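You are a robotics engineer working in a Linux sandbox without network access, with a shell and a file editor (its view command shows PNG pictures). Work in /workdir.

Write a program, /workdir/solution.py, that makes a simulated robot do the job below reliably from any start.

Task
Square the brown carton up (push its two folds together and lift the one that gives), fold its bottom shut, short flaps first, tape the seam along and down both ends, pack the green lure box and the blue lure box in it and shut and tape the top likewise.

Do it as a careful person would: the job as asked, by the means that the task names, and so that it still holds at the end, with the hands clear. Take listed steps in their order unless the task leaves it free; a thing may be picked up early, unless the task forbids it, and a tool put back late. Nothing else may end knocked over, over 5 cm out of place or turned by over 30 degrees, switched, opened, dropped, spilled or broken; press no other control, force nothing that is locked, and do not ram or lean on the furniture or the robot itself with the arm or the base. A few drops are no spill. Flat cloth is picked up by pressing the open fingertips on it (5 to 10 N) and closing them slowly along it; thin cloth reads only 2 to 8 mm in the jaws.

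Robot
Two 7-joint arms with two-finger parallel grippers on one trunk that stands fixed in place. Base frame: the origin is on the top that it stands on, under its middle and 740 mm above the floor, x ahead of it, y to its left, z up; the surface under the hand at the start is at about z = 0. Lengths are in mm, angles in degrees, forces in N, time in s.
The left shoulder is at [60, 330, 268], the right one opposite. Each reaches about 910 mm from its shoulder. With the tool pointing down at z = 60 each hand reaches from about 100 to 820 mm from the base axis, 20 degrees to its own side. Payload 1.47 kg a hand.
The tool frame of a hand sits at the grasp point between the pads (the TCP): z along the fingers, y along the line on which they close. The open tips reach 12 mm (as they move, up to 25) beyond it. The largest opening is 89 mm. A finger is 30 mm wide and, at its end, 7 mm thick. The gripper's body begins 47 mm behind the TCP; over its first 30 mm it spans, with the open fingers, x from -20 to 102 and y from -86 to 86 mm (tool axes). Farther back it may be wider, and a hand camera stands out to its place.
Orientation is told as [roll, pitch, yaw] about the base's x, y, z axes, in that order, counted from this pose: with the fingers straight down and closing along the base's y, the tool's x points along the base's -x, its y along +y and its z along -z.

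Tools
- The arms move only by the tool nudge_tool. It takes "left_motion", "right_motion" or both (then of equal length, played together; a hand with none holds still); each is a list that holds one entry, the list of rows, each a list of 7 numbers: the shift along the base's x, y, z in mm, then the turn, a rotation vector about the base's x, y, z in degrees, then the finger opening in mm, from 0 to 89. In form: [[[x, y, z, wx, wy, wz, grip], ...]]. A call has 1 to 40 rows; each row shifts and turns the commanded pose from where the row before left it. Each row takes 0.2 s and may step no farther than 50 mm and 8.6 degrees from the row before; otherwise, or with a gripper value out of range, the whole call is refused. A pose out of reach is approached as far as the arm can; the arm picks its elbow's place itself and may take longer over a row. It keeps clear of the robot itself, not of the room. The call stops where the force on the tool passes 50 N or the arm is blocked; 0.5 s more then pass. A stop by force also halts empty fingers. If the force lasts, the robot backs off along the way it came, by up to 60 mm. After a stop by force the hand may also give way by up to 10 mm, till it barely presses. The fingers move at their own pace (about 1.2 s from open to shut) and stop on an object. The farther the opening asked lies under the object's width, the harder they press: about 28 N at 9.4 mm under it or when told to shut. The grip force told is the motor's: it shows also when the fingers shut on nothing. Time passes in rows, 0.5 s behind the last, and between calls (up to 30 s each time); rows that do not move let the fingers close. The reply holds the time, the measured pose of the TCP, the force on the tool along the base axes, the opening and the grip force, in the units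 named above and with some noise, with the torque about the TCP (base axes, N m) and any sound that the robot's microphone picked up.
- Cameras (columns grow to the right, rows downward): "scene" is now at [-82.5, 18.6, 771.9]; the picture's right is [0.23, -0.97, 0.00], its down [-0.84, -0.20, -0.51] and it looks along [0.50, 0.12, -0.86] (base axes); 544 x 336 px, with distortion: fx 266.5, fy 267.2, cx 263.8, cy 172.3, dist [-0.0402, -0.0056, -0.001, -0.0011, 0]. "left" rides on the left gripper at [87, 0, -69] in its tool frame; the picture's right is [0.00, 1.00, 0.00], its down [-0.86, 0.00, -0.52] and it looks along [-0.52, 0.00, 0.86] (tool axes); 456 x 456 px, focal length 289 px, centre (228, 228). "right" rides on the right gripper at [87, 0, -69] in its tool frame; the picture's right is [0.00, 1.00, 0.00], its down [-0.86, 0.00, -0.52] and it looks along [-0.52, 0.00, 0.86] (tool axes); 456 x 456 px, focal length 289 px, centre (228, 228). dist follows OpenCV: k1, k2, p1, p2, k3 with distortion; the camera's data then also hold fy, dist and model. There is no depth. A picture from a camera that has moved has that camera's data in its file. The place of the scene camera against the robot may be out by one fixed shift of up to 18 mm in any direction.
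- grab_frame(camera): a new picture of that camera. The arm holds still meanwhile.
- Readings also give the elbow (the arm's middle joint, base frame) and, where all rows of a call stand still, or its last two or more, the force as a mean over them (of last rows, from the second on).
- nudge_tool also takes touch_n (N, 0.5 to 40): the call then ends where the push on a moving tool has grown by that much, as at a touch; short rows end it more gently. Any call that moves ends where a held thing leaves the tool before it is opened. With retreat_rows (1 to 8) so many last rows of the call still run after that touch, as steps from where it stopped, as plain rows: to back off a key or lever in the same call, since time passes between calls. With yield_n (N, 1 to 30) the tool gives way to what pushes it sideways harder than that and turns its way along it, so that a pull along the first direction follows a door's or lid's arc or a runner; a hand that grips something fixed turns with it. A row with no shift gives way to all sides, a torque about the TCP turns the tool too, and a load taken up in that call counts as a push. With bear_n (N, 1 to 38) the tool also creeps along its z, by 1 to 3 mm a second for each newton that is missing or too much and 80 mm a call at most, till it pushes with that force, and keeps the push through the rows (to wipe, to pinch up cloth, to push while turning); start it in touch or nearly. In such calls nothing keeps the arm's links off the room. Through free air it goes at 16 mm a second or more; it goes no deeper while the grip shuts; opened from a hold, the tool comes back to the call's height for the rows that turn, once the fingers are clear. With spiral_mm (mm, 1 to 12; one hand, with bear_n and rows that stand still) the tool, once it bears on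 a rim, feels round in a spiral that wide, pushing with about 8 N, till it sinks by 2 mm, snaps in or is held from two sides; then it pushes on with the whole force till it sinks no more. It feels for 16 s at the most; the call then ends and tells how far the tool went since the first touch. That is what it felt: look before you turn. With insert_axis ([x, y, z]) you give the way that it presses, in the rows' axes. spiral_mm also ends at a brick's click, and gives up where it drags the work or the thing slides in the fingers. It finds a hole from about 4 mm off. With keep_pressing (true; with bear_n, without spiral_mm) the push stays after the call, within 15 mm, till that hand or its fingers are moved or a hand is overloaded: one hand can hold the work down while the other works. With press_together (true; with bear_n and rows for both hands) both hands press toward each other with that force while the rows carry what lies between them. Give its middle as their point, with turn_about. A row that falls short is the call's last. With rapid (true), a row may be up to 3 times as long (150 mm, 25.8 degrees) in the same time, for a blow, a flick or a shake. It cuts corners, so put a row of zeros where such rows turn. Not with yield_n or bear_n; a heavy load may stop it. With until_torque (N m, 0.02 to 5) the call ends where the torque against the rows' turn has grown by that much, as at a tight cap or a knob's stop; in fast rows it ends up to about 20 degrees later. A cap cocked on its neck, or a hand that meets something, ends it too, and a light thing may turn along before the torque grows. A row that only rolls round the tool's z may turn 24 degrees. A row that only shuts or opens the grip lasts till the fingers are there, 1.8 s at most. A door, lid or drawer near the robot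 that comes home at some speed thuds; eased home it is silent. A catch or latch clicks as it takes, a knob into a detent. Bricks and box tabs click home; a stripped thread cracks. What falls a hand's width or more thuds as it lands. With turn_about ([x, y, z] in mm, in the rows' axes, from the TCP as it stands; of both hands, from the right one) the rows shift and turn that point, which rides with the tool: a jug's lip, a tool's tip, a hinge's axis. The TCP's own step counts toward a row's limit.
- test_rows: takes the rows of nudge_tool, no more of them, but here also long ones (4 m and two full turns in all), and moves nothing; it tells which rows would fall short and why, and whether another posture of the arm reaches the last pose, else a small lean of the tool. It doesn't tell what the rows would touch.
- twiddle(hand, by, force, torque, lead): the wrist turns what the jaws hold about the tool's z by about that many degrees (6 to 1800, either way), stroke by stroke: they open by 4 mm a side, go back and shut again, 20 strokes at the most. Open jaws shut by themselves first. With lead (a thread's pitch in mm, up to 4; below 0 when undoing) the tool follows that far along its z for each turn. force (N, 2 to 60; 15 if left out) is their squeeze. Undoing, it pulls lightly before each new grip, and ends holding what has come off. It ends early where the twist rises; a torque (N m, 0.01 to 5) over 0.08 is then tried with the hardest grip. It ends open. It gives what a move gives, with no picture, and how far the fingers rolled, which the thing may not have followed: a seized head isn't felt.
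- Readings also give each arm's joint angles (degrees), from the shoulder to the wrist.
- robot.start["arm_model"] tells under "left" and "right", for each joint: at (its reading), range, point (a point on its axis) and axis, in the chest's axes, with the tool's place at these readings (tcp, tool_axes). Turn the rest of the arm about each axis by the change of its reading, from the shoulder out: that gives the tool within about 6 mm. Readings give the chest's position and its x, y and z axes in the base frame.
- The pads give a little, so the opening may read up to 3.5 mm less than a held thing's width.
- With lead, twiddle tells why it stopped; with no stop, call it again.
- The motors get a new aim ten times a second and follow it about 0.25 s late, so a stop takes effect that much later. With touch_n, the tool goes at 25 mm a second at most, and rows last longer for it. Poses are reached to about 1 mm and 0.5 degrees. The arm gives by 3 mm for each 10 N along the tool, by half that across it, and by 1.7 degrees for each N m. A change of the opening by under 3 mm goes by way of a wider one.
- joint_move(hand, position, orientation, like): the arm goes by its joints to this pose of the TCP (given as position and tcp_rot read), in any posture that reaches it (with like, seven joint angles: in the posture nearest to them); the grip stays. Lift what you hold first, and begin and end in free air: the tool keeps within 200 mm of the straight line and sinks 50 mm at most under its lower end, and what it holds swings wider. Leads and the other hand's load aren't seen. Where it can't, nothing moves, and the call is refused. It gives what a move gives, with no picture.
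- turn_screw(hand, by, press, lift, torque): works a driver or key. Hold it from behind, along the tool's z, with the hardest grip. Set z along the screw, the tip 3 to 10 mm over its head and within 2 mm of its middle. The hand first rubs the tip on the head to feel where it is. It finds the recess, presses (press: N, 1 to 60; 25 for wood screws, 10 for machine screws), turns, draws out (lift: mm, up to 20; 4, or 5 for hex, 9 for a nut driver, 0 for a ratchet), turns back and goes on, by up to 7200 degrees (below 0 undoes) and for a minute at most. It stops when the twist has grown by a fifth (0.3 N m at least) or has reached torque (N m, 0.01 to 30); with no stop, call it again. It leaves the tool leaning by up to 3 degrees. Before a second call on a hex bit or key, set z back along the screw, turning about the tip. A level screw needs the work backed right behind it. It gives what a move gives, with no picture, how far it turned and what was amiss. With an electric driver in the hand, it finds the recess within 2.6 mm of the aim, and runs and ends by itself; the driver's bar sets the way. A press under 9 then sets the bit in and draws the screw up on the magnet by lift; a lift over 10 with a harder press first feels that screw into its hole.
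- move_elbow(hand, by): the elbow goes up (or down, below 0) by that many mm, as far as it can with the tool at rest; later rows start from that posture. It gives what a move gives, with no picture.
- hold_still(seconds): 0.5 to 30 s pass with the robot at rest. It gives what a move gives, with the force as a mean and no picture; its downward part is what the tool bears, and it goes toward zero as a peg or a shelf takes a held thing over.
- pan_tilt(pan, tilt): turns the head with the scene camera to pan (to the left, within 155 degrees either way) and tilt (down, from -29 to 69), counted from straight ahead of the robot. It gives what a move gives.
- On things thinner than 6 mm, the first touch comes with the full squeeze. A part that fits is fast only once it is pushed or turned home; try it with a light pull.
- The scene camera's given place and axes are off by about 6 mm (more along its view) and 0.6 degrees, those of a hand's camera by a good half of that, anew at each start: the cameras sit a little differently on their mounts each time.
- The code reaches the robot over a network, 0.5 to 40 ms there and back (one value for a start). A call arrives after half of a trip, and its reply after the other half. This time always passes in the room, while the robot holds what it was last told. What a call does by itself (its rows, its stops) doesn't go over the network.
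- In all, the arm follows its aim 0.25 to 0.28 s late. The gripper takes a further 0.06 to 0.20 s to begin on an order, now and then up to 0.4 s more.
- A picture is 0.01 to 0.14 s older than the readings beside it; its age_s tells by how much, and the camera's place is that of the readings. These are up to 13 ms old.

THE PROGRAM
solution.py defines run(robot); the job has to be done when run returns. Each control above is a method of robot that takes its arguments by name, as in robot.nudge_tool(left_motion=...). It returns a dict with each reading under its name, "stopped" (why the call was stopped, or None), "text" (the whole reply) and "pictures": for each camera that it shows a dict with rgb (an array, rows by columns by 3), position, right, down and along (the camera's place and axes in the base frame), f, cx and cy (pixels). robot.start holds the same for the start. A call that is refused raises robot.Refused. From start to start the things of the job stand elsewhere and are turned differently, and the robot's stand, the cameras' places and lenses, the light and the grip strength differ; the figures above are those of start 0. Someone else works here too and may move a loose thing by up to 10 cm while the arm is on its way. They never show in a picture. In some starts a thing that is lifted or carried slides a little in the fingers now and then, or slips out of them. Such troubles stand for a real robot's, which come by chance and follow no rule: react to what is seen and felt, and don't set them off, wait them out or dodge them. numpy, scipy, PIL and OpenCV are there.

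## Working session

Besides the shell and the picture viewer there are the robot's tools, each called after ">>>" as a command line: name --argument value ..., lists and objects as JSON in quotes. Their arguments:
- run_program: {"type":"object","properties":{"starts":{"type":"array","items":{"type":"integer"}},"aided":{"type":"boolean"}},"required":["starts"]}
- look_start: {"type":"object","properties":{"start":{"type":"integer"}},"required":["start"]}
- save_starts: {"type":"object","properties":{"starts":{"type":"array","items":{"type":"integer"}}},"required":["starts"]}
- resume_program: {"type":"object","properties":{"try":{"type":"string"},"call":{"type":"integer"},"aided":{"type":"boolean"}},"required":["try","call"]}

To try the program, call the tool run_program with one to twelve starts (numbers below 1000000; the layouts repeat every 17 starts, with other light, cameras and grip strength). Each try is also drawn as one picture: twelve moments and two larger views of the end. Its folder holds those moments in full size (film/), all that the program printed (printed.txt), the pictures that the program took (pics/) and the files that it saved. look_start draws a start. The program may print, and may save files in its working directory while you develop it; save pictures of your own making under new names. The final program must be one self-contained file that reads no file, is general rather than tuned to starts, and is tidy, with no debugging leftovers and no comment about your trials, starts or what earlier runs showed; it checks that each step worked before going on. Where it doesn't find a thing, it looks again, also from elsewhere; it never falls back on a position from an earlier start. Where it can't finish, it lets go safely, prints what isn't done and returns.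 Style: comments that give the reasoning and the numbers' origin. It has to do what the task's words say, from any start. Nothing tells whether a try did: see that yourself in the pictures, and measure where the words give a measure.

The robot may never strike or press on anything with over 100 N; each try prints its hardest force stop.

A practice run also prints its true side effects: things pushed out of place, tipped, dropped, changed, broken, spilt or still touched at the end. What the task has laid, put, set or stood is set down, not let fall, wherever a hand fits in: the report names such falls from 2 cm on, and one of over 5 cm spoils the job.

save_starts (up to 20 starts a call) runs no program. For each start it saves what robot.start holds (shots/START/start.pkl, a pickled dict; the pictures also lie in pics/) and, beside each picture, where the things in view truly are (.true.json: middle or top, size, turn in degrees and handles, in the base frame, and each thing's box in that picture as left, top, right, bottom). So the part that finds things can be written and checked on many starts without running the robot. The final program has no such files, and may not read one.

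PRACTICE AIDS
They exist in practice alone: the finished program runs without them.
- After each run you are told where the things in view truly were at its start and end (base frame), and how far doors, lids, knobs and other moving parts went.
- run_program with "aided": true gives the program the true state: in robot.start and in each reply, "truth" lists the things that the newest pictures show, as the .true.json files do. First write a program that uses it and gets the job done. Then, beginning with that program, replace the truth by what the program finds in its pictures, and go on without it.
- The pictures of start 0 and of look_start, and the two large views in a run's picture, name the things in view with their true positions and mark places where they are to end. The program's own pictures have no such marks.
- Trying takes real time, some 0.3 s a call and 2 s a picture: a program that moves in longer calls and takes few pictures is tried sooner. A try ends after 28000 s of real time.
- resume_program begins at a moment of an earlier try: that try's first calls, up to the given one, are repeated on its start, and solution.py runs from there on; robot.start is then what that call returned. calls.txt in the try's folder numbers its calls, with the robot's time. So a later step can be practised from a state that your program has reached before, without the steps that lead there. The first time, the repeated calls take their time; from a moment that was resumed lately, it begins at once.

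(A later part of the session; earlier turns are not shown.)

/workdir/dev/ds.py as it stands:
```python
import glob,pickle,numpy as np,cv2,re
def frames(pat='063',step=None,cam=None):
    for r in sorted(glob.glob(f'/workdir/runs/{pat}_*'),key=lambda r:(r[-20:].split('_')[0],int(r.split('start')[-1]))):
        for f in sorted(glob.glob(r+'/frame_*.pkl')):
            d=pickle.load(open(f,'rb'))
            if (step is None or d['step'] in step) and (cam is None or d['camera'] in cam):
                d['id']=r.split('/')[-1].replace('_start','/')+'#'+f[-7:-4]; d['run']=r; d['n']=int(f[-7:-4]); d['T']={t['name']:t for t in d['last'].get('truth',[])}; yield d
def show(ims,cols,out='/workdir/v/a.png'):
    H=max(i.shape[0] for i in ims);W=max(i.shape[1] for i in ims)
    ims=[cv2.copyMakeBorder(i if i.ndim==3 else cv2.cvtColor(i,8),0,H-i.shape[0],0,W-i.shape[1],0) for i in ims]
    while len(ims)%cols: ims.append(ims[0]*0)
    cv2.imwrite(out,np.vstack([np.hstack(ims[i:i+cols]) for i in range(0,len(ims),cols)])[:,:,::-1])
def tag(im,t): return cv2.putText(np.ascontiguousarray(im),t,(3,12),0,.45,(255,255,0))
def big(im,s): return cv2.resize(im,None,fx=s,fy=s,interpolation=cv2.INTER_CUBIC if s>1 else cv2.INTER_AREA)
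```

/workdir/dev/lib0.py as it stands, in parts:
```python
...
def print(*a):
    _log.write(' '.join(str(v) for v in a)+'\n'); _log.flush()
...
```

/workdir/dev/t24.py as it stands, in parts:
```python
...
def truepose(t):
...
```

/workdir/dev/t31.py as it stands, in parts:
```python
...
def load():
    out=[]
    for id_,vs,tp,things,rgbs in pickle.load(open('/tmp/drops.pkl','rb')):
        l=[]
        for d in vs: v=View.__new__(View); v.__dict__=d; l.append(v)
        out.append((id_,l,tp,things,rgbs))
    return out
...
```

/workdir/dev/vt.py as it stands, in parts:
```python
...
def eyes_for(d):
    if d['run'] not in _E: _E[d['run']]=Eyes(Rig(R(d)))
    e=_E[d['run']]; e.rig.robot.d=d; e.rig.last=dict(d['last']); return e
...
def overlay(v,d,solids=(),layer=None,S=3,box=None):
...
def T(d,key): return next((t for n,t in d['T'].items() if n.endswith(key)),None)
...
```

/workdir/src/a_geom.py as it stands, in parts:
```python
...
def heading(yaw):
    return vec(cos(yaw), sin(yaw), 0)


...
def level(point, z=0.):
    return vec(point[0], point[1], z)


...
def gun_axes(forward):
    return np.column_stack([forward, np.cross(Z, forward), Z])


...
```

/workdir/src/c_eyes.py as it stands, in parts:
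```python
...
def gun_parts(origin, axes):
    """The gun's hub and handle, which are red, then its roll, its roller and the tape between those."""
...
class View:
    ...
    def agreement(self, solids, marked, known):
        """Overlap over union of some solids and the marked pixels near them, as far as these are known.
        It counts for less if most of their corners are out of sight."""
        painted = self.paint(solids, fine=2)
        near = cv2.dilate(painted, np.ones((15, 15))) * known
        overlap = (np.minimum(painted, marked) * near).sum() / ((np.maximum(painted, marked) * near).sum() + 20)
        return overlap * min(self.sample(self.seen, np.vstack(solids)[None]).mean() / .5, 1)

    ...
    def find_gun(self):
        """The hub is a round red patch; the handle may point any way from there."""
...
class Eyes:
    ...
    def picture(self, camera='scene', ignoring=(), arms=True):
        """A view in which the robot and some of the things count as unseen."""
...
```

>>> run_program --starts '[75,76,77,79,80,81,82,78]' --aided true

```text
start 75: the program ran to its end; ended at 503 s after 242 calls; force stops 0; side effects: none; picture: runs/082_start75/film.png
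truly, at the start (base frame, mm): green lure box middle [192.0, 120.0, 16.0], turned 162.0 degrees; brown carton inside top [113.0, -149.0, 79.0], turned -72.0 degrees; blue lure box middle [249.0, 267.0, 16.0], turned 92.0 degrees; carton leaflet middle [595.0, -173.0, 133.0], turned -96.0 degrees; yellow wiping cloth middle [581.0, 176.0, 22.0]; brown carton back top flap middle [272.0, -254.0, 11.0], turned to 0.0 degrees (shut 90.0, open 0.0); red sock middle [437.0, 363.0, 22.0]; brown carton front top flap middle [225.0, -112.0, 2.0], turned to 0.0 degrees (shut 90.0, open 0.0); brown carton left top flap middle [210.0, -80.0, 8.0], turned to 0.0 degrees (shut 90.0, open 0.0); washing basket middle [622.0, 264.0, 25.0], turned -90.0 degrees; blue wiping cloth middle [624.0, 318.0, 21.0]; brown carton back wall middle [195.0, -280.0, 11.0], turned to 178.0 degrees (shut 90.0, open 0.0); brown carton left wall middle [137.0, -104.0, 8.0], turned to 2.0 degrees (shut 90.0, open 0.0); brown carton back bottom flap middle [118.0, -305.0, 11.0], turned to 0.0 degrees (shut 90.0, open 0.0); red tape gun middle [275.0, -505.0, 29.0], turned 17.0 degrees
truly, at the end (base frame, mm): brown carton middle [215.0, -27.0, 119.0], turned -92.0 degrees; green lure box middle [112.0, 116.0, 16.0], turned 60.0 degrees; brown carton inside top [291.0, -30.0, 156.0], turned -92.0 degrees; blue lure box middle [280.0, 324.0, 16.0], turned 30.0 degrees; red tape gun middle [268.0, -509.0, 29.0], turned 12.0 degrees; red sock middle [437.0, 363.0, 22.0]; red sock middle [420.0, -670.0, 24.0]; brown carton left wall middle [296.0, 81.0, 119.0], turned to 89.9 degrees (shut 90.0, open 0.0); brown carton right bottom flap middle [288.0, -104.0, 158.0], turned to 90.0 degrees (shut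 90.0, open 0.0); teal t-shirt middle [626.0, -580.0, 39.0]; brown carton left bottom flap middle [295.0, 43.0, 158.0], turned to 90.0 degrees (shut 90.0, open 0.0); shirt basket middle [622.0, -576.0, 35.0], turned -90.0 degrees
truly, parts that move: brown carton back top flap turns from 90 (shut) to 0 (open) degrees: 0 at the start, 0 to 3.5 on the way, 0.7 at the end; brown carton front top flap turns from 90 (shut) to 0 (open) degrees: 0 at the start, -1.3 to 1.6 on the way, 1.5 at the end; brown carton left top flap turns from 90 (shut) to 0 (open) degrees: 0 at the start, 0 to 0.4 on the way, 0.3 at the end; brown carton back wall turns from 90 (shut) to 0 (open) degrees: 178 at the start, 50.2 to 178 on the way, 90.1 at the end; brown carton left wall turns from 90 (shut) to 0 (open) degrees: 2 at the start, 2 to 129.8 on the way, 89.9 at the end; brown carton back bottom flap turns from 90 (shut) to 0 (open) degrees: 0 at the start, -0.9 to 90.3 on the way, 90.3 at the end; brown carton right top flap turns from 90 (shut) to 0 (open) degrees: -0 at the start, -0 to -0 on the way, -0 at the end; brown carton right wall turns from 90 (shut) to 0 (open) degrees: 2 at the start, 2 to 129.8 on the way, 89.9 at the end
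The carton is packed and taped.

start 76: the program ran to its end; ended at 1120 s after 528 calls; force stops 0; side effects: none; picture: runs/082_start76/film.png
truly, at the start (base frame, mm): green lure box middle [312.0, 116.0, 16.0], turned -176.0 degrees; brown carton inside top [133.0, -132.0, 79.0], turned -69.0 degrees; blue lure box middle [295.0, 238.0, 16.0], turned -19.0 degrees; carton leaflet middle [617.0, -185.0, 133.0], turned -91.0 degrees; brown carton back top flap middle [297.0, -230.0, 11.0], turned to 0.0 degrees (shut 90.0, open 0.0); yellow wiping cloth middle [581.0, 176.0, 22.0]; red sock middle [437.0, 363.0, 22.0]; brown carton front top flap middle [244.0, -90.0, 2.0], turned to 0.0 degrees (shut 90.0, open 0.0); brown carton back wall middle [220.0, -259.0, 11.0], turned to 178.0 degrees (shut 90.0, open 0.0); brown carton left top flap middle [228.0, -58.0, 8.0], turned to 0.0 degrees (shut 90.0, open 0.0); washing basket middle [622.0, 264.0, 25.0], turned -90.0 degrees; blue wiping cloth middle [623.0, 319.0, 21.0]; brown carton left wall middle [155.0, -86.0, 8.0], turned to 2.0 degrees (shut 90.0, open 0.0); brown carton back bottom flap middle [144.0, -288.0, 11.0], turned to 0.0 degrees (shut 90.0, open 0.0); brown carton front bottom flap middle [91.0, -147.0, 2.0], turned to 0.0 degrees (shut 90.0, open 0.0); brown carton left bottom flap middle [83.0, -113.0, 8.0], turned to 0.0 degrees (shut 90.0, open 0.0)
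truly, at the end (base frame, mm): brown carton middle [218.0, -25.0, 119.0], turned -92.0 degrees; green lure box middle [114.0, 120.0, 16.0], turned -120.0 degrees; brown carton inside top [295.0, -27.0, 156.0], turned -92.0 degrees; blue lure box middle [262.0, 314.0, 16.0], turned -1.0 degrees; red tape gun middle [288.0, -462.0, 29.0], turned -11.0 degrees; red sock middle [437.0, 363.0, 22.0]; red sock middle [429.0, -682.0, 16.0]; teal t-shirt middle [585.0, -575.0, 39.0]; brown carton right wall middle [292.0, -139.0, 119.0], turned to 89.8 degrees (shut 90.0, open 0.0); shirt basket middle [580.0, -573.0, 35.0], turned -83.0 degrees; brown carton left wall middle [298.0, 85.0, 119.0], turned to 89.8 degrees (shut 90.0, open 0.0); brown carton right bottom flap middle [293.0, -100.0, 158.0], turned to 90.0 degrees (shut 90.0, open 0.0); brown carton left bottom flap middle [297.0, 47.0, 158.0], turned to 90.0 degrees (shut 90.0, open 0.0)
truly, parts that move: brown carton back top flap turns from 90 (shut) to 0 (open) degrees: 0 at the start, 0 to 3.3 on the way, 0.4 at the end; brown carton front top flap turns from 90 (shut) to 0 (open) degrees: 0 at the start, -1.8 to 1.1 on the way, 1.1 at the end; brown carton back wall turns from 90 (shut) to 0 (open) degrees: 178 at the start, 48.3 to 178 on the way, 90.2 at the end; brown carton left top flap turns from 90 (shut) to 0 (open) degrees: 0 at the start, 0 to 0.4 on the way, 0.3 at the end; brown carton left wall turns from 90 (shut) to 0 (open) degrees: 2 at the start, 2 to 131.7 on the way, 89.8 at the end; brown carton back bottom flap turns from 90 (shut) to 0 (open) degrees: 0 at the start, -1.3 to 90.3 on the way, 90.3 at the end; brown carton front bottom flap turns from 90 (shut) to 0 (open) degrees: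 0 at the start, 0 to 90.3 on the way, 90.3 at the end; brown carton left bottom flap turns from 90 (shut) to 0 (open) degrees: 0 at the start, -5.9 to 145.7 on the way, 90 at the end
The carton is packed and taped.

start 77: the program ran to its end; ended at 690 s after 340 calls; force stops 0; side effects: none; picture: runs/082_start77/film.png
truly, at the start (base frame, mm): green lure box middle [262.0, 151.0, 16.0], turned 1.0 degrees; brown carton inside top [112.0, -154.0, 79.0], turned -100.0 degrees; blue lure box middle [255.0, 330.0, 16.0], turned -124.0 degrees; carton leaflet middle [574.0, -167.0, 133.0], turned -93.0 degrees; brown carton front top flap middle [228.0, -175.0, 2.0], turned to 0.0 degrees (shut 90.0, open 0.0); brown carton left top flap middle [231.0, -140.0, 8.0], turned to 0.0 degrees (shut 90.0, open 0.0); brown carton back top flap middle [202.0, -323.0, 11.0], turned to 0.0 degrees (shut 90.0, open 0.0); yellow wiping cloth middle [581.0, 176.0, 22.0]; red sock middle [437.0, 363.0, 22.0]; brown carton left wall middle [154.0, -126.0, 8.0], turned to 2.0 degrees (shut 90.0, open 0.0); teal t-shirt middle [626.0, -579.0, 39.0]; washing basket middle [622.0, 264.0, 25.0], turned -90.0 degrees; shirt basket middle [622.0, -576.0, 35.0], turned -90.0 degrees; brown carton back wall middle [122.0, -308.0, 11.0], turned to 178.0 degrees (shut 90.0, open 0.0); red tape gun middle [195.0, -517.0, 29.0], turned -6.0 degrees; blue wiping cloth middle [623.0, 319.0, 21.0]
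truly, at the end (base frame, mm): brown carton middle [212.0, -15.0, 119.0], turned -93.0 degrees; green lure box middle [113.0, 115.0, 16.0], turned 60.0 degrees; brown carton inside top [289.0, -19.0, 156.0], turned -93.0 degrees; blue lure box middle [255.0, 330.0, 16.0], turned -124.0 degrees; red tape gun middle [270.0, -508.0, 29.0], turned 13.0 degrees; red sock middle [437.0, 363.0, 22.0]; red sock middle [421.0, -670.0, 24.0]; brown carton left wall middle [296.0, 92.0, 119.0], turned to 89.7 degrees (shut 90.0, open 0.0); brown carton right wall middle [282.0, -131.0, 119.0], turned to 89.7 degrees (shut 90.0, open 0.0); brown carton left bottom flap middle [293.0, 54.0, 158.0], turned to 90.0 degrees (shut 90.0, open 0.0); teal t-shirt middle [626.0, -579.0, 39.0]; brown carton right bottom flap middle [285.0, -93.0, 158.0], turned to 90.0 degrees (shut 90.0, open 0.0); shirt basket middle [622.0, -576.0, 35.0], turned -90.0 degrees
truly, parts that move: brown carton front top flap turns from 90 (shut) to 0 (open) degrees: 0 at the start, -2 to 1.4 on the way, 0.9 at the end; brown carton left top flap turns from 90 (shut) to 0 (open) degrees: 0 at the start, 0 to 0.4 on the way, 0.3 at the end; brown carton back top flap turns from 90 (shut) to 0 (open) degrees: 0 at the start, 0 to 3.5 on the way, 0.7 at the end; brown carton left wall turns from 90 (shut) to 0 (open) degrees: 2 at the start, 2 to 131.9 on the way, 89.7 at the end; brown carton back wall turns from 90 (shut) to 0 (open) degrees: 178 at the start, 48.1 to 178 on the way, 90.3 at the end; brown carton left bottom flap turns from 90 (shut) to 0 (open) degrees: 0 at the start, -5.8 to 146.3 on the way, 90 at the end; brown carton front bottom flap turns from 90 (shut) to 0 (open) degrees: 0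 at the start, 0 to 90.3 on the way, 90.3 at the end; brown carton back bottom flap turns from 90 (shut) to 0 (open) degrees: 0 at the start, 0 to 90.3 on the way, 90.3 at the end
The carton is packed and taped.

start 79: the program ran to its end; ended at 849 s after 426 calls; force stops 0; side effects: none; picture: runs/082_start79/film.png
truly, at the start (base frame, mm): green lure box middle [227.0, 159.0, 16.0], turned 157.0 degrees; brown carton inside top [112.0, -88.0, 79.0], turned -114.0 degrees; blue lure box middle [273.0, 328.0, 16.0], turned 38.0 degrees; carton leaflet middle [565.0, -162.0, 133.0], turned -87.0 degrees; red sock middle [437.0, 363.0, 22.0]; yellow wiping cloth middle [581.0, 176.0, 22.0]; washing basket middle [622.0, 264.0, 25.0], turned -90.0 degrees; blue wiping cloth middle [623.0, 319.0, 21.0]; brown carton left top flap middle [231.0, -103.0, 8.0], turned to 0.0 degrees (shut 90.0, open 0.0); brown carton front top flap middle [220.0, -136.0, 2.0], turned to 0.0 degrees (shut 90.0, open 0.0); brown carton left wall middle [160.0, -71.0, 8.0], turned to 2.0 degrees (shut 90.0, open 0.0); brown carton left bottom flap middle [90.0, -40.0, 8.0], turned to 0.0 degrees (shut 90.0, open 0.0); brown carton back top flap middle [160.0, -273.0, 11.0], turned to 0.0 degrees (shut 90.0, open 0.0)
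truly, at the end (base frame, mm): brown carton middle [224.0, -37.0, 119.0], turned -90.0 degrees; green lure box middle [178.0, 179.0, 16.0], turned 180.0 degrees; brown carton inside top [300.0, -36.0, 156.0], turned -90.0 degrees; blue lure box middle [273.0, 328.0, 16.0], turned 38.0 degrees; red tape gun middle [272.0, -507.0, 29.0], turned 13.0 degrees; red sock middle [437.0, 363.0, 22.0]; red sock middle [421.0, -670.0, 24.0]; brown carton right bottom flap middle [301.0, -110.0, 158.0], turned to 89.8 degrees (shut 90.0, open 0.0); brown carton left wall middle [300.0, 75.0, 119.0], turned to 89.6 degrees (shut 90.0, open 0.0); teal t-shirt middle [626.0, -579.0, 39.0]; shirt basket middle [622.0, -576.0, 35.0], turned -90.0 degrees; brown carton left bottom flap middle [300.0, 37.0, 158.0], turned to 89.8 degrees (shut 90.0, open 0.0)
truly, parts that move: brown carton left top flap turns from 90 (shut) to 0 (open) degrees: 0 at the start, 0 to 0.4 on the way, 0.3 at the end; brown carton front top flap turns from 90 (shut) to 0 (open) degrees: 0 at the start, -0.3 to 1.9 on the way, 1.2 at the end; brown carton left wall turns from 90 (shut) to 0 (open) degrees: 2 at the start, 2 to 130.9 on the way, 89.6 at the end; brown carton left bottom flap turns from 90 (shut) to 0 (open) degrees: 0 at the start, -6.2 to 145.6 on the way, 89.8 at the end; brown carton back top flap turns from 90 (shut) to 0 (open) degrees: 0 at the start, -0.6 to 1.8 on the way, -0.4 at the end; brown carton right top flap turns from 90 (shut) to 0 (open) degrees: -0 at the start, -0 to 1.3 on the way, 1.3 at the end; brown carton front bottom flap turns from 90 (shut) to 0 (open) degrees: 0 at the start, 0 to 90.3 on the way, 90.1 at the end; brown carton back bottom flap turns from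 90 (shut) to 0 (open) degrees: 0 at the start, -1.3 to 90.3 on the way, 90.1 at the end
The carton is packed and taped.

start 80: the program ran to its end; ended at 782 s after 354 calls; force stops 3, the hardest at 50 N; side effects: none; picture: runs/082_start80/film.png
truly, at the start (base frame, mm): green lure box middle [311.0, 236.0, 16.0], turned -118.0 degrees; brown carton inside top [129.0, -136.0, 79.0], turned -67.0 degrees; blue lure box middle [183.0, 260.0, 16.0], turned 107.0 degrees; carton leaflet middle [584.0, -159.0, 133.0], turned -89.0 degrees; red sock middle [437.0, 363.0, 22.0]; teal t-shirt middle [626.0, -580.0, 39.0]; shirt basket middle [622.0, -576.0, 35.0], turned -90.0 degrees; brown carton back top flap middle [297.0, -226.0, 11.0], turned to 0.0 degrees (shut 90.0, open 0.0); yellow wiping cloth middle [581.0, 176.0, 22.0]; blue wiping cloth middle [624.0, 318.0, 21.0]; washing basket middle [622.0, 264.0, 25.0], turned -90.0 degrees; brown carton back wall middle [222.0, -259.0, 11.0], turned to 178.0 degrees (shut 90.0, open 0.0); red sock middle [420.0, -670.0, 24.0]; red tape gun middle [177.0, -525.0, 29.0], turned 1.0 degrees; brown carton front top flap middle [237.0, -89.0, 2.0], turned to 0.0 degrees (shut 90.0, open 0.0)
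truly, at the end (base frame, mm): brown carton middle [228.0, -13.0, 119.0], turned -91.0 degrees; green lure box middle [87.0, 119.0, 16.0], turned 180.0 degrees; brown carton inside top [305.0, -14.0, 156.0], turned -91.0 degrees; blue lure box middle [183.0, 260.0, 16.0], turned 107.0 degrees; red tape gun middle [336.0, -281.0, 49.0], turned -107.0 degrees; red sock middle [437.0, 363.0, 22.0]; red sock middle [420.0, -670.0, 24.0]; brown carton left wall middle [306.0, 98.0, 119.0], turned to 89.9 degrees (shut 90.0, open 0.0); brown carton right wall middle [304.0, -126.0, 119.0], turned to 89.9 degrees (shut 90.0, open 0.0); brown carton left bottom flap middle [306.0, 60.0, 158.0], turned to 90.0 degrees (shut 90.0, open 0.0); brown carton right bottom flap middle [304.0, -88.0, 158.0], turned to 90.0 degrees (shut 90.0, open 0.0); teal t-shirt middle [632.0, -587.0, 38.0]; shirt basket middle [628.0, -584.0, 35.0], turned -90.0 degrees
truly, parts that move: brown carton back top flap turns from 90 (shut) to 0 (open) degrees: 0 at the start, 0 to 3.1 on the way, 0.5 at the end; brown carton back wall turns from 90 (shut) to 0 (open) degrees: 178 at the start, 47.7 to 178 on the way, 90.1 at the end; brown carton front top flap turns from 90 (shut) to 0 (open) degrees: 0 at the start, -1.7 to 1 on the way, -0.4 at the end; brown carton left top flap turns from 90 (shut) to 0 (open) degrees: 0 at the start, 0 to 0.4 on the way, 0.3 at the end; brown carton left wall turns from 90 (shut) to 0 (open) degrees: 2 at the start, 2 to 132.3 on the way, 89.9 at the end; brown carton back bottom flap turns from 90 (shut) to 0 (open) degrees: 0 at the start, -1.3 to 90.3 on the way, 90.3 at the end; brown carton front bottom flap turns from 90 (shut) to 0 (open) degrees: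 0 at the start, 0 to 90.3 on the way, 90.3 at the end; brown carton left bottom flap turns from 90 (shut) to 0 (open) degrees: 0 at the start, -5.9 to 147.4 on the way, 90 at the end
The carton is packed and taped.

start 81: the program ran to its end; ended at 1268 s after 658 calls; force stops 1, the hardest at 50 N; side effects: none; picture: runs/082_start81/film.png
truly, at the start (base frame, mm): green lure box middle [299.0, 163.0, 16.0], turned 111.0 degrees; brown carton inside top [121.0, -77.0, 79.0], turned -73.0 degrees; blue lure box middle [111.0, 149.0, 16.0], turned -171.0 degrees; red sock middle [437.0, 313.0, 22.0]; blue wiping cloth middle [623.0, 269.0, 21.0]; washing basket middle [622.0, 214.0, 25.0], turned -90.0 degrees; yellow wiping cloth middle [581.0, 126.0, 22.0]; carton leaflet middle [583.0, -216.0, 133.0], turned -82.0 degrees; brown carton back top flap middle [279.0, -184.0, 11.0], turned to 0.0 degrees (shut 90.0, open 0.0); brown carton back wall middle [202.0, -208.0, 11.0], turned to 178.0 degrees (shut 90.0, open 0.0); brown carton front top flap middle [234.0, -41.0, 2.0], turned to 0.0 degrees (shut 90.0, open 0.0); brown carton left top flap middle [220.0, -9.0, 8.0], turned to 0.0 degrees (shut 90.0, open 0.0); brown carton left wall middle [146.0, -32.0, 8.0], turned to 2.0 degrees (shut 90.0, open 0.0); brown carton back bottom flap middle [124.0, -233.0, 11.0], turned to 0.0 degrees (shut 90.0, open 0.0); brown carton front bottom flap middle [79.0, -90.0, 2.0], turned to 0.0 degrees (shut 90.0, open 0.0)
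truly, at the end (base frame, mm): brown carton middle [227.0, -6.0, 119.0], turned -91.0 degrees; green lure box middle [264.0, 314.0, 16.0], turned 180.0 degrees; brown carton inside top [303.0, -8.0, 156.0], turned -91.0 degrees; blue lure box middle [117.0, 124.0, 16.0], turned -120.0 degrees; red tape gun middle [407.0, -431.0, 29.0], turned 165.0 degrees; red sock middle [437.0, 313.0, 22.0]; brown carton left wall middle [306.0, 104.0, 119.0], turned to 89.9 degrees (shut 90.0, open 0.0); red sock middle [421.0, -720.0, 24.0]; brown carton left bottom flap middle [305.0, 66.0, 158.0], turned to 90.0 degrees (shut 90.0, open 0.0); brown carton right wall middle [301.0, -119.0, 119.0], turned to 89.9 degrees (shut 90.0, open 0.0); brown carton right bottom flap middle [302.0, -81.0, 158.0], turned to 90.0 degrees (shut 90.0, open 0.0); carton leaflet middle [593.0, -214.0, 133.0], turned -81.0 degrees
truly, parts that move: brown carton back top flap turns from 90 (shut) to 0 (open) degrees: 0 at the start, 0 to 4.2 on the way, 0.9 at the end; brown carton back wall turns from 90 (shut) to 0 (open) degrees: 178 at the start, 48.8 to 178 on the way, 90.1 at the end; brown carton front top flap turns from 90 (shut) to 0 (open) degrees: 0 at the start, -9.4 to 1.2 on the way, -0.6 at the end; brown carton left top flap turns from 90 (shut) to 0 (open) degrees: 0 at the start, 0 to 0.4 on the way, 0.3 at the end; brown carton left wall turns from 90 (shut) to 0 (open) degrees: 2 at the start, 2 to 131.2 on the way, 89.9 at the end; brown carton back bottom flap turns from 90 (shut) to 0 (open) degrees: 0 at the start, -1.1 to 90.3 on the way, 90.1 at the end; brown carton front bottom flap turns from 90 (shut) to 0 (open) degrees: 0 at the start, 0 to 90.3 on the way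, 90.3 at the end; brown carton right top flap turns from 90 (shut) to 0 (open) degrees: -0 at the start, -0 to 1.1 on the way, 1.1 at the end
The carton is packed and taped.

start 82: the program ran to its end; ended at 807 s after 396 calls; force stops 0; side effects: none; picture: runs/082_start82/film.png
truly, at the start (base frame, mm): green lure box middle [220.0, 101.0, 16.0], turned -159.0 degrees; brown carton inside top [92.0, -118.0, 79.0], turned -103.0 degrees; blue lure box middle [290.0, 314.0, 16.0], turned -31.0 degrees; carton leaflet middle [589.0, -159.0, 133.0], turned -94.0 degrees; red sock middle [437.0, 363.0, 22.0]; yellow wiping cloth middle [581.0, 176.0, 22.0]; brown carton left top flap middle [211.0, -110.0, 8.0], turned to 0.0 degrees (shut 90.0, open 0.0); brown carton front top flap middle [207.0, -145.0, 2.0], turned to 0.0 degrees (shut 90.0, open 0.0); washing basket middle [622.0, 264.0, 25.0], turned -90.0 degrees; blue wiping cloth middle [623.0, 319.0, 21.0]; brown carton back top flap middle [174.0, -291.0, 11.0], turned to 0.0 degrees (shut 90.0, open 0.0); brown carton left wall middle [136.0, -92.0, 8.0], turned to 2.0 degrees (shut 90.0, open 0.0)
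truly, at the end (base frame, mm): brown carton middle [219.0, -20.0, 119.0], turned -92.0 degrees; green lure box middle [67.0, 120.0, 16.0], turned 179.0 degrees; brown carton inside top [296.0, -22.0, 156.0], turned -92.0 degrees; blue lure box middle [266.0, 315.0, 16.0], turned 0.0 degrees; red tape gun middle [265.0, -513.0, 29.0], turned 14.0 degrees; red sock middle [437.0, 363.0, 22.0]; red sock middle [421.0, -670.0, 24.0]; brown carton right wall middle [293.0, -135.0, 119.0], turned to 89.3 degrees (shut 90.0, open 0.0); brown carton left wall middle [299.0, 89.0, 119.0], turned to 89.3 degrees (shut 90.0, open 0.0); brown carton right bottom flap middle [294.0, -97.0, 158.0], turned to 90.0 degrees (shut 90.0, open 0.0); teal t-shirt middle [626.0, -579.0, 39.0]; brown carton left bottom flap middle [298.0, 51.0, 158.0], turned to 90.0 degrees (shut 90.0, open 0.0); shirt basket middle [622.0, -576.0, 35.0], turned -90.0 degrees
truly, parts that move: brown carton left top flap turns from 90 (shut) to 0 (open) degrees: 0 at the start, 0 to 0.4 on the way, 0.3 at the end; brown carton front top flap turns from 90 (shut) to 0 (open) degrees: 0 at the start, -2 to 0.9 on the way, 0.9 at the end; brown carton back top flap turns from 90 (shut) to 0 (open) degrees: 0 at the start, 0 to 3.2 on the way, 0.4 at the end; brown carton left wall turns from 90 (shut) to 0 (open) degrees: 2 at the start, 2 to 131.2 on the way, 89.3 at the end; brown carton left bottom flap turns from 90 (shut) to 0 (open) degrees: 0 at the start, -5.9 to 147.1 on the way, 90 at the end; brown carton front bottom flap turns from 90 (shut) to 0 (open) degrees: 0 at the start, 0 to 90.3 on the way, 90.3 at the end; brown carton back wall turns from 90 (shut) to 0 (open) degrees: 178 at the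 start, 48.8 to 178 on the way, 90.7 at the end; brown carton back bottom flap turns from 90 (shut) to 0 (open) degrees: 0 at the start, -1.1 to 90.3 on the way, 90.3 at the end
The carton is packed and taped.

start 78: the program ran to its end; ended at 936 s after 441 calls; force stops 0; side effects: none; picture: runs/082_start78/film.png
truly, at the start (base frame, mm): green lure box middle [239.0, 184.0, 16.0], turned 12.0 degrees; brown carton inside top [93.0, -15.0, 79.0], turned -86.0 degrees; blue lure box middle [215.0, 334.0, 16.0], turned 152.0 degrees; carton leaflet middle [584.0, -113.0, 133.0], turned -91.0 degrees; teal t-shirt middle [626.0, -530.0, 39.0]; shirt basket middle [622.0, -526.0, 35.0], turned -90.0 degrees; red tape gun middle [187.0, -471.0, 29.0], turned 7.0 degrees; brown carton back top flap middle [221.0, -156.0, 11.0], turned to 0.0 degrees (shut 90.0, open 0.0)
truly, at the end (base frame, mm): brown carton middle [214.0, -25.0, 119.0], turned -92.0 degrees; green lure box middle [170.0, 214.0, 16.0], turned 21.0 degrees; brown carton inside top [291.0, -28.0, 156.0], turned -92.0 degrees; blue lure box middle [215.0, 334.0, 16.0], turned 152.0 degrees; red tape gun middle [210.0, -576.0, 49.0], turned 13.0 degrees; red sock middle [437.0, 413.0, 22.0]; red sock middle [420.0, -620.0, 24.0]; brown carton right wall middle [287.0, -141.0, 119.0], turned to 89.2 degrees (shut 90.0, open 0.0); teal t-shirt middle [623.0, -529.0, 39.0]; brown carton left wall middle [295.0, 83.0, 119.0], turned to 89.2 degrees (shut 90.0, open 0.0); brown carton right bottom flap middle [288.0, -103.0, 158.0], turned to 89.8 degrees (shut 90.0, open 0.0); shirt basket middle [618.0, -526.0, 35.0], turned -89.0 degrees; brown carton left bottom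 flap middle [293.0, 44.0, 158.0], turned to 89.8 degrees (shut 90.0, open 0.0)
truly, parts that move: brown carton back top flap turns from 90 (shut) to 0 (open) degrees: 0 at the start, 0 to 3.7 on the way, 0.6 at the end; brown carton front top flap turns from 90 (shut) to 0 (open) degrees: 0 at the start, -2.4 to 1 on the way, 0.9 at the end; brown carton left top flap turns from 90 (shut) to 0 (open) degrees: 0 at the start, 0 to 1.4 on the way, 1.4 at the end; brown carton back wall turns from 90 (shut) to 0 (open) degrees: 178 at the start, 48.6 to 178 on the way, 90.8 at the end; brown carton left wall turns from 90 (shut) to 0 (open) degrees: 2 at the start, 2 to 131.4 on the way, 89.2 at the end; brown carton back bottom flap turns from 90 (shut) to 0 (open) degrees: 0 at the start, -1.3 to 90.3 on the way, 90.1 at the end; brown carton front bottom flap turns from 90 (shut) to 0 (open) degrees: 0 at the start, 0 to 90.4 on the way, 90.1 at the end; brown carton left bottom flap turns from 90 (shut) to 0 (open) degrees: 0 at the start, -6.1 to 146.1 on the way, 89.8 at the end
The carton is packed and taped.
```

```bash
cd /workdir/dev; for s in 75 76 77 78 79 80 81 82; do echo "--- $s"; awk '/===== 6/{f=1} f' ../runs/082_start$s/log.txt | grep -E "DROP|LOST|FETCHED|TROUBLE|> (drag|slide_gun|hang_gun|lay_gun)" | sed 's/ None//; s/   > //; s/the commanded.*//; s/\.0//g' | cut -c1-110 | tr '\n' ';'; echo; done
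```

```text
--- 75
DROP 0 ([352, -230, 29], -117, 0);slide_gun;FETCHED 0 ([268, -509, 29], 12, 0) 32.3;TROUBLE take the tape gun is not where it was;CYCLE TROUBLE the tape gun is not where it was;
--- 76
slide_gun;DROP 0 ([312, -237, 83], -110, 90);hang_gun 10;lay_gun;hang_gun -10;lay_gun;FETCHED 0 ([267, -511, 29], 13, 0) 171.9;DROP 1 ([437, -318, 27], -88, 176);drag;hang_gun 10;lay_gun;FETCHED 1 ([278, -509, 29], 13, 0) 133.5;DROP 2 ([347, -199, 29], -145, 0);slide_gun;FETCHED 2 ([271, -507, 29], 11, 0) 66.6;TROUBLE take stopped in row 11 (right hand): the held thing left the tool; ;hang_gun 10;lay_gun;drag;slide_gun;DROP 3 ([409, -244, 49], -117, 90);drag;hang_gun -10;lay_gun;drag;FETCHED 3 ([288, -462, 29], -11, 0) 125.2;
--- 77
slide_gun;DROP 0 ([318, -285, 29], -123, 0);slide_gun;FETCHED 0 ([271, -509, 29], 13, 0) 31.4;DROP 1 ([343, -250, 29], -118, 0);slide_gun;FETCHED 1 ([271, -509, 29], 13, 0) 29.7;DROP 2 ([395, -155, 29], -127, 0);slide_gun;FETCHED 2 ([271, -508, 29], 12, 0) 76.3;DROP 3 ([377, -202, 29], -138, 0);slide_gun;FETCHED 3 ([270, -508, 29], 13, 0) 74.7;
--- 78
slide_gun;DROP 0 ([237, -277, 29], -80, 0);slide_gun;FETCHED 0 ([271, -510, 29], 16, 0) 26.1;DROP 1 ([282, -240, 29], -149, 0);slide_gun;FETCHED 1 ([270, -511, 29], 13, 0) 33.2;DROP 2 ([364, -276, 29], -123, 0);slide_gun;FETCHED 2 ([270, -510, 29], 13, 0) 27.7;DROP 3 ([395, -252, 49], -122, 90);drag;hang_gun -10;lay_gun;TROUBLE the tape gun is not to be seen on the bench;TROUBLE the tape gun is not where it was;TROUBLE the tape gun is not to be seen on the bench;TROUBLE the tape gun is not to be seen on the bench;LOST 3 ([210, -576, 49], 13, 90);
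--- 79
DROP 0 ([298, -210, 87], -109, 90);hang_gun 10;TROUBLE stopped (right hand): the held thing left the tool; ;slide_gun;FETCHED 0 ([274, -508, 29], 13, 0) 151.4;DROP 1 ([363, -247, 29], -148, 0);slide_gun;FETCHED 1 ([272, -509, 29], 14, 0) 33.2;TROUBLE take stopped in row 9 (right hand): the held thing left the tool; ;DROP 2 ([383, -221, 29], -126, 0);slide_gun;FETCHED 2 ([274, -509, 29], 13, 0) 65.9;DROP 3 ([380, -227, 29], -124, 0);slide_gun;FETCHED 3 ([272, -507, 29], 13, 0) 28.4;
--- 80
DROP 0 ([381, -235, 29], -133, 0);slide_gun;FETCHED 0 ([273, -508, 29], 13, 0) 30.7;DROP 1 ([329, -194, 29], -177, 0);slide_gun;slide_gun;slide_gun;FETCHED 1 ([273, -509, 29], 13, 0) 90.7;DROP 2 ([338, -279, 49], -106, 90);TROUBLE the fingers landed on something by the tape gun;TROUBLE stopped in row 3 (right hand): the force on the tool passed its limit at 50 N (the readings are from a;TROUBLE stopped in row 3 (right hand): the force on the tool passed its limit at 50 N (the readings are from a;TROUBLE stopped in row 3 (right hand): the force on the tool passed its limit at 50 N (the readings are from a;LOST 2 ([336, -281, 49], -107, 90);
--- 81
slide_gun;DROP 0 ([339, -228, 80], -103, 90);hang_gun 10;lay_gun;hang_gun -10;lay_gun;FETCHED 0 ([264, -512, 29], 13, 0) 165.2;DROP 1 ([350, -214, 29], -135, 0);slide_gun;FETCHED 1 ([273, -508, 29], 11, 0) 40.3;DROP 2 ([453, -249, 28], -89, 178);drag;hang_gun 10;lay_gun;FETCHED 2 ([278, -510, 29], 13, 0) 125.1;DROP 3 ([321, -186, 29], -177, 0);TROUBLE the knob of the tape gun is not in the fingers;TROUBLE stopped in row 2 (right hand): the force on the tool passed its limit at 50 N (the readings are from a;TROUBLE the knob of the tape gun is not in the fingers;slide_gun;slide_gun;slide_gun;slide_gun;slide_gun;slide_gun;TROUBLE the tape gun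 does not come to lie as it should;LOST 3 ([407, -431, 29], 165, 0);
--- 82
slide_gun;DROP 0 ([377, -191, 29], -144, 0);slide_gun;FETCHED 0 ([268, -511, 29], 12, 0) 74.7;DROP 1 ([291, -293, 29], -82, 0);slide_gun;FETCHED 1 ([267, -510, 29], 12, 0) 25;DROP 2 ([387, -174, 29], -141, 0);slide_gun;FETCHED 2 ([267, -509, 29], 11, 0) 78.4;DROP 3 ([458, -178, 27], -97, 176);drag;hang_gun 10;lay_gun;FETCHED 3 ([265, -513, 29], 14, 0) 134.6;
```

```bash
cd /workdir/dev; f() { awk "/$2/{f=1} f" ../runs/082_start$1/log.txt | sed 's/blue@[^ ]* //; s/green@[^ ]* //; s/[lrbf][bt]f:[^ ]* //g; s/[lrbf]w:[^ ]* //g; s/nudge //' | grep -v "joint L\|pic left" | cut -c1-150; }; f 75 "FETCHED 0" | head -40; echo; f 80 "DROP 2" | sed -n 12,50p
```

```text
FETCHED 0 ([268.0, -509.0, 29.0], 12.0, 0) 32.3
#225 474s pic scene brown@[215,-27,119]y-92t90 redt@[268,-509,29]y12t0
   > find_standing (0.92 [291.7 -27.4] y87.2 skew0.1 (90, 90, 90))
#226 474s pic right brown@[215,-27,119]y-92t90 redt@[268,-509,29]y12t0
   > find_gun (0.86 [ 270.1 -510.7    0. ] y12.1)
#227 474s pic right brown@[215,-27,119]y-92t90 redt@[268,-509,29]y12t0
   > find_gun (0.85 [ 270.1 -510.7    0. ] y12.1)
#228 480s R [ 345 -478  344] F[-0.3  0.1  0.1] w59.6   
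#229 484s joint R [ 192 -545  108] F[ 0.2 -0.2  0.7] w59.6 q[ -90  -22   -2  167   50   61 -140]   
#230 484s pic right brown@[215,-27,119]y-92t90 redt@[268,-509,29]y12t0
   > find_gun (0.79 [ 424.5 -647.2    0. ] y159.9)
TROUBLE take the tape gun is not where it was
#231 486s R [ 182 -547  290] F[-0.1 -0.3 -0.5] w59.6   
#232 489s joint R [ 345 -478  345] F[0.4 0.2 0.2] w59.6 q[ 15 -37 -30 125 -16  87  -8]   
#233 489s pic right brown@[215,-27,119]y-92t90 redt@[268,-509,29]y12t0
   > find_gun (0.85 [ 270.5 -510.5    0. ] y11.9)
#234 489s pic right brown@[215,-27,119]y-92t90 redt@[268,-509,29]y12t0
   > find_gun (0.85 [ 270.4 -510.6    0. ] y11.9)
#235 489s pic right brown@[215,-27,119]y-92t90 redt@[268,-509,29]y12t0
   > find_gun (0.85 [ 270.4 -510.5    0. ] y11.9)
#236 494s R [ 345 -478  345] F[ 0.3  0.  -0.5] w59.6   
#237 498s joint R [ 193 -544  108] F[ 0.1 -0.5  0.4] w59.6 q[ -90  -22   -2  167   51   61 -140]   
#238 498s pic right brown@[215,-27,119]y-92t90 redt@[268,-509,29]y12t0
   > find_gun (0.79 [ 424.7 -648.     0. ] y158.6)
CYCLE TROUBLE the tape gun is not where it was
#239 500s R [ 184 -547  292] F[0.2 0.9 0.2] w59.6   
#240 504s joint R [ 345 -478  345] F[0.2 0.7 0.1] w59.6 q[ 14 -37 -29 125 -16  87  -8]   
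===== end call 240

#282 566s joint R [ 345 -478  345] F[0.3 0.1 0.4] w89.1 q[ 14 -37 -30 125 -16  87  -8]   
   > fallen_gun ([ 309.4 -269.6   51.8] ..)
#283 580s R [ 345 -478  345] F[-1.2  0.1 -0.1] w70.2   
#284 583s joint R [ 359 -193  113] F[-0.4  0.3  0.4] w70.2 q[ 22 -23  -5 164  37  30  90]   
#285 583s pic right brown@[228,-13,119]y-91t90 redt@[338,-279,49]y-106t90
   > fallen_gun ([ 313.3 -269.5   51.7] ..)
#286 607s R [ 377 -179   73] F[0.2 0.5 6.6] w70.2   
#287 608s R [ 377 -179   72] F[ 0.2 -1.  -0.2] w70.2 {'touch_n': 6} STOP row 2 (right hand): the force on the tool changed by as much as  
TROUBLE the fingers landed on something by the tape gun
#288 610s R [ 374 -184  296] F[0.3 0.1 0.5] w70.2   
#289 614s joint R [ 345 -478  345] F[ 0.2  0.2 -0.1] w70.2 q[ 14 -38 -29 126 -17  86  -8]   
#290 614s pic right brown@[228,-13,119]y-91t90 redt@[336,-281,49]y-107t90
   > find_gun (0.54 [ 403.6 -671.1    0. ] y28.2)
#291 614s pic scene brown@[228,-13,119]y-91t90 redt@[336,-281,49]y-107t90
   > find_standing (0.94 [303.2 -17.3] y89.9 skew1.0 (90, 90, 90))
#292 614s pic scene brown@[228,-13,119]y-91t90 redt@[336,-281,49]y-107t90
#299 627s joint R [ 212 -251  326] F[-0.1  0.8  0.6] w70.2 q[ 46 -89   7 159 -14  88  45]   
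#300 627s pic right brown@[228,-13,119]y-91t90 redt@[336,-281,49]y-107t90
#301 630s joint R [ 345 -478  344] F[ 0.4  0.9 -0.1] w70.2 q[ 14 -37 -29 126 -16  86  -8]   
#302 632s joint R [ 192 -480  326] F[-0.6 -0.3 -0.1] w70.2 q[-35 -82 -23 155  -2  81 -43]   
#303 632s pic right brown@[228,-13,119]y-91t90 redt@[336,-281,49]y-107t90
#304 634s joint R [ 345 -478  345] F[-0.1  0.5 -0.8] w70.2 q[ 14 -37 -29 126 -16  86  -8]   
   > fallen_gun ([ 306.2 -269.9   51.8] ..)
#305 647s R [ 345 -478  345] F[-0.7 -0.4  0. ] w70.2   
#306 650s joint R [ 357 -194  114] F[0.3 0.9 0.6] w70.2 q[ 20 -23  -4 164  37  31  91]   
#307 650s pic right brown@[228,-13,119]y-91t90 redt@[336,-281,49]y-107t90
   > fallen_gun ([ 311.4 -284.9   51.7] ..)
#308 668s R [ 359 -193   84] F[-1.1  0.   1.8] w70.2  STOP row 3 (right hand): the force on the tool passed its limit at 50 
TROUBLE stopped in row 3 (right hand): the force on the tool passed its limit at 50 N (the readings are from after the stop); the commanded pose is no
#309 671s R [ 357 -200  294] F[ 0.6 -0.3  0.6] w70.2   
#310 674s joint R [ 344 -478  345] F[-0.9 -0.1 -0.2] w70.2 q[ 14 -37 -29 125 -17  87  -8]   
#311 674s pic right brown@[228,-13,119]y-91t90 redt@[336,-281,49]y-107t90
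   > find_gun (0.55 [ 404.8 -671.     0. ] y29.1)
#312 674s pic scene brown@[228,-13,119]y-91t90 redt@[336,-281,49]y-107t90
   > find_standing (0.94 [303.2 -16.8] y90.0 skew0.5 (90, 90, 90))
#313 674s pic scene brown@[228,-13,119]y-91t90 redt@[336,-281,49]y-107t90
#320 687s joint R [ 211 -250  326] F[-0.4  0.2  0.8] w70.2 q[ 46 -89   8 159 -14  88  45]   
#321 687s pic right brown@[228,-13,119]y-91t90 redt@[336,-281,49]y-107t90
#322 690s joint R [ 345 -478  345] F[-1.2 -0.4 -1. ] w70.2 q[ 14 -37 -29 126 -16  87  -8]   
```

```bash
cd /workdir/dev; cat > t35.py <<'E'
from vt import *
import sys
ims=[]
for a in sys.argv[1:]:
    r,ns=a.split('#'); b,s=r.split('/')
    for n in ns.split(','):
        d=pickle.load(open(f'/workdir/runs/{b}_start{s}/frame_{int(n):03d}.pkl','rb')); d['run']=r; d['id']=f'{r}#{n}'; d['T']={t['name']:t for t in d['last'].get('truth',[])}
        e=eyes_for(d); e.correction,e.bench=d['cal']; v=e.picture(d['camera']); t=T(d,'tape gun')
        o,A,_=truepose(t) if 0 else (level(t['centre']),gun_axes(heading(t['yaw'])),0)
        print(v.find_gun(), t['centre'], v.agreement(gun_parts(o,A)[:2],v.colour['red'],v.seen))
        ims+= [overlay(v,d,gun_parts(o,A)[:2],S=2),overlay(v,d,layer=v.colour['red'],S=2)]
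show(ims,4)
E
python3 t35.py 082/75#230 082/75#238; grep -h -B1 "find_gun" ../runs/07[5-7]_*/log.txt ../runs/08*/log.txt | grep -o "find_gun ([0-9.]*" | sort | uniq -c | tr '\n' ' ' | sed 's/find_gun (//g; s/  */ /g'
```

```text
(np.float32(0.7876213), array([ 424.5, -647.2,    0. ]), array([-0.9,  0.3,  0. ])) [268.0, -509.0, 29.0] 0.762081
(np.float32(0.7865737), array([ 424.7, -648. ,    0. ]), array([-0.9,  0.4,  0. ])) [268.0, -509.0, 29.0] 0.76176065
 53 0 1 0.04 1 0.05 2 0.06 1 0.27 1 0.38 1 0.40 1 0.41 1 0.43 4 0.45 2 0.46 1 0.53 3 0.54 31 0.55 4 0.56 3 0.57 3 0.58 16 0.59 13 0.60 4 0.61 1 0.62 4 0.64 1 0.65 2 0.70 1 0.72 2 0.73 1 0.74 6 0.75 2 0.76 6 0.77 6 0.78 11 0.79 29 0.80 42 0.81 24 0.82 38 0.83 41 0.84 42 0.85 41 0.86 63 0.87 30 0.88 76 0.89 21 0.90 25 0.91 23 0.92 6 0.93 6 0.94 18 0.95 15 0.96 
```

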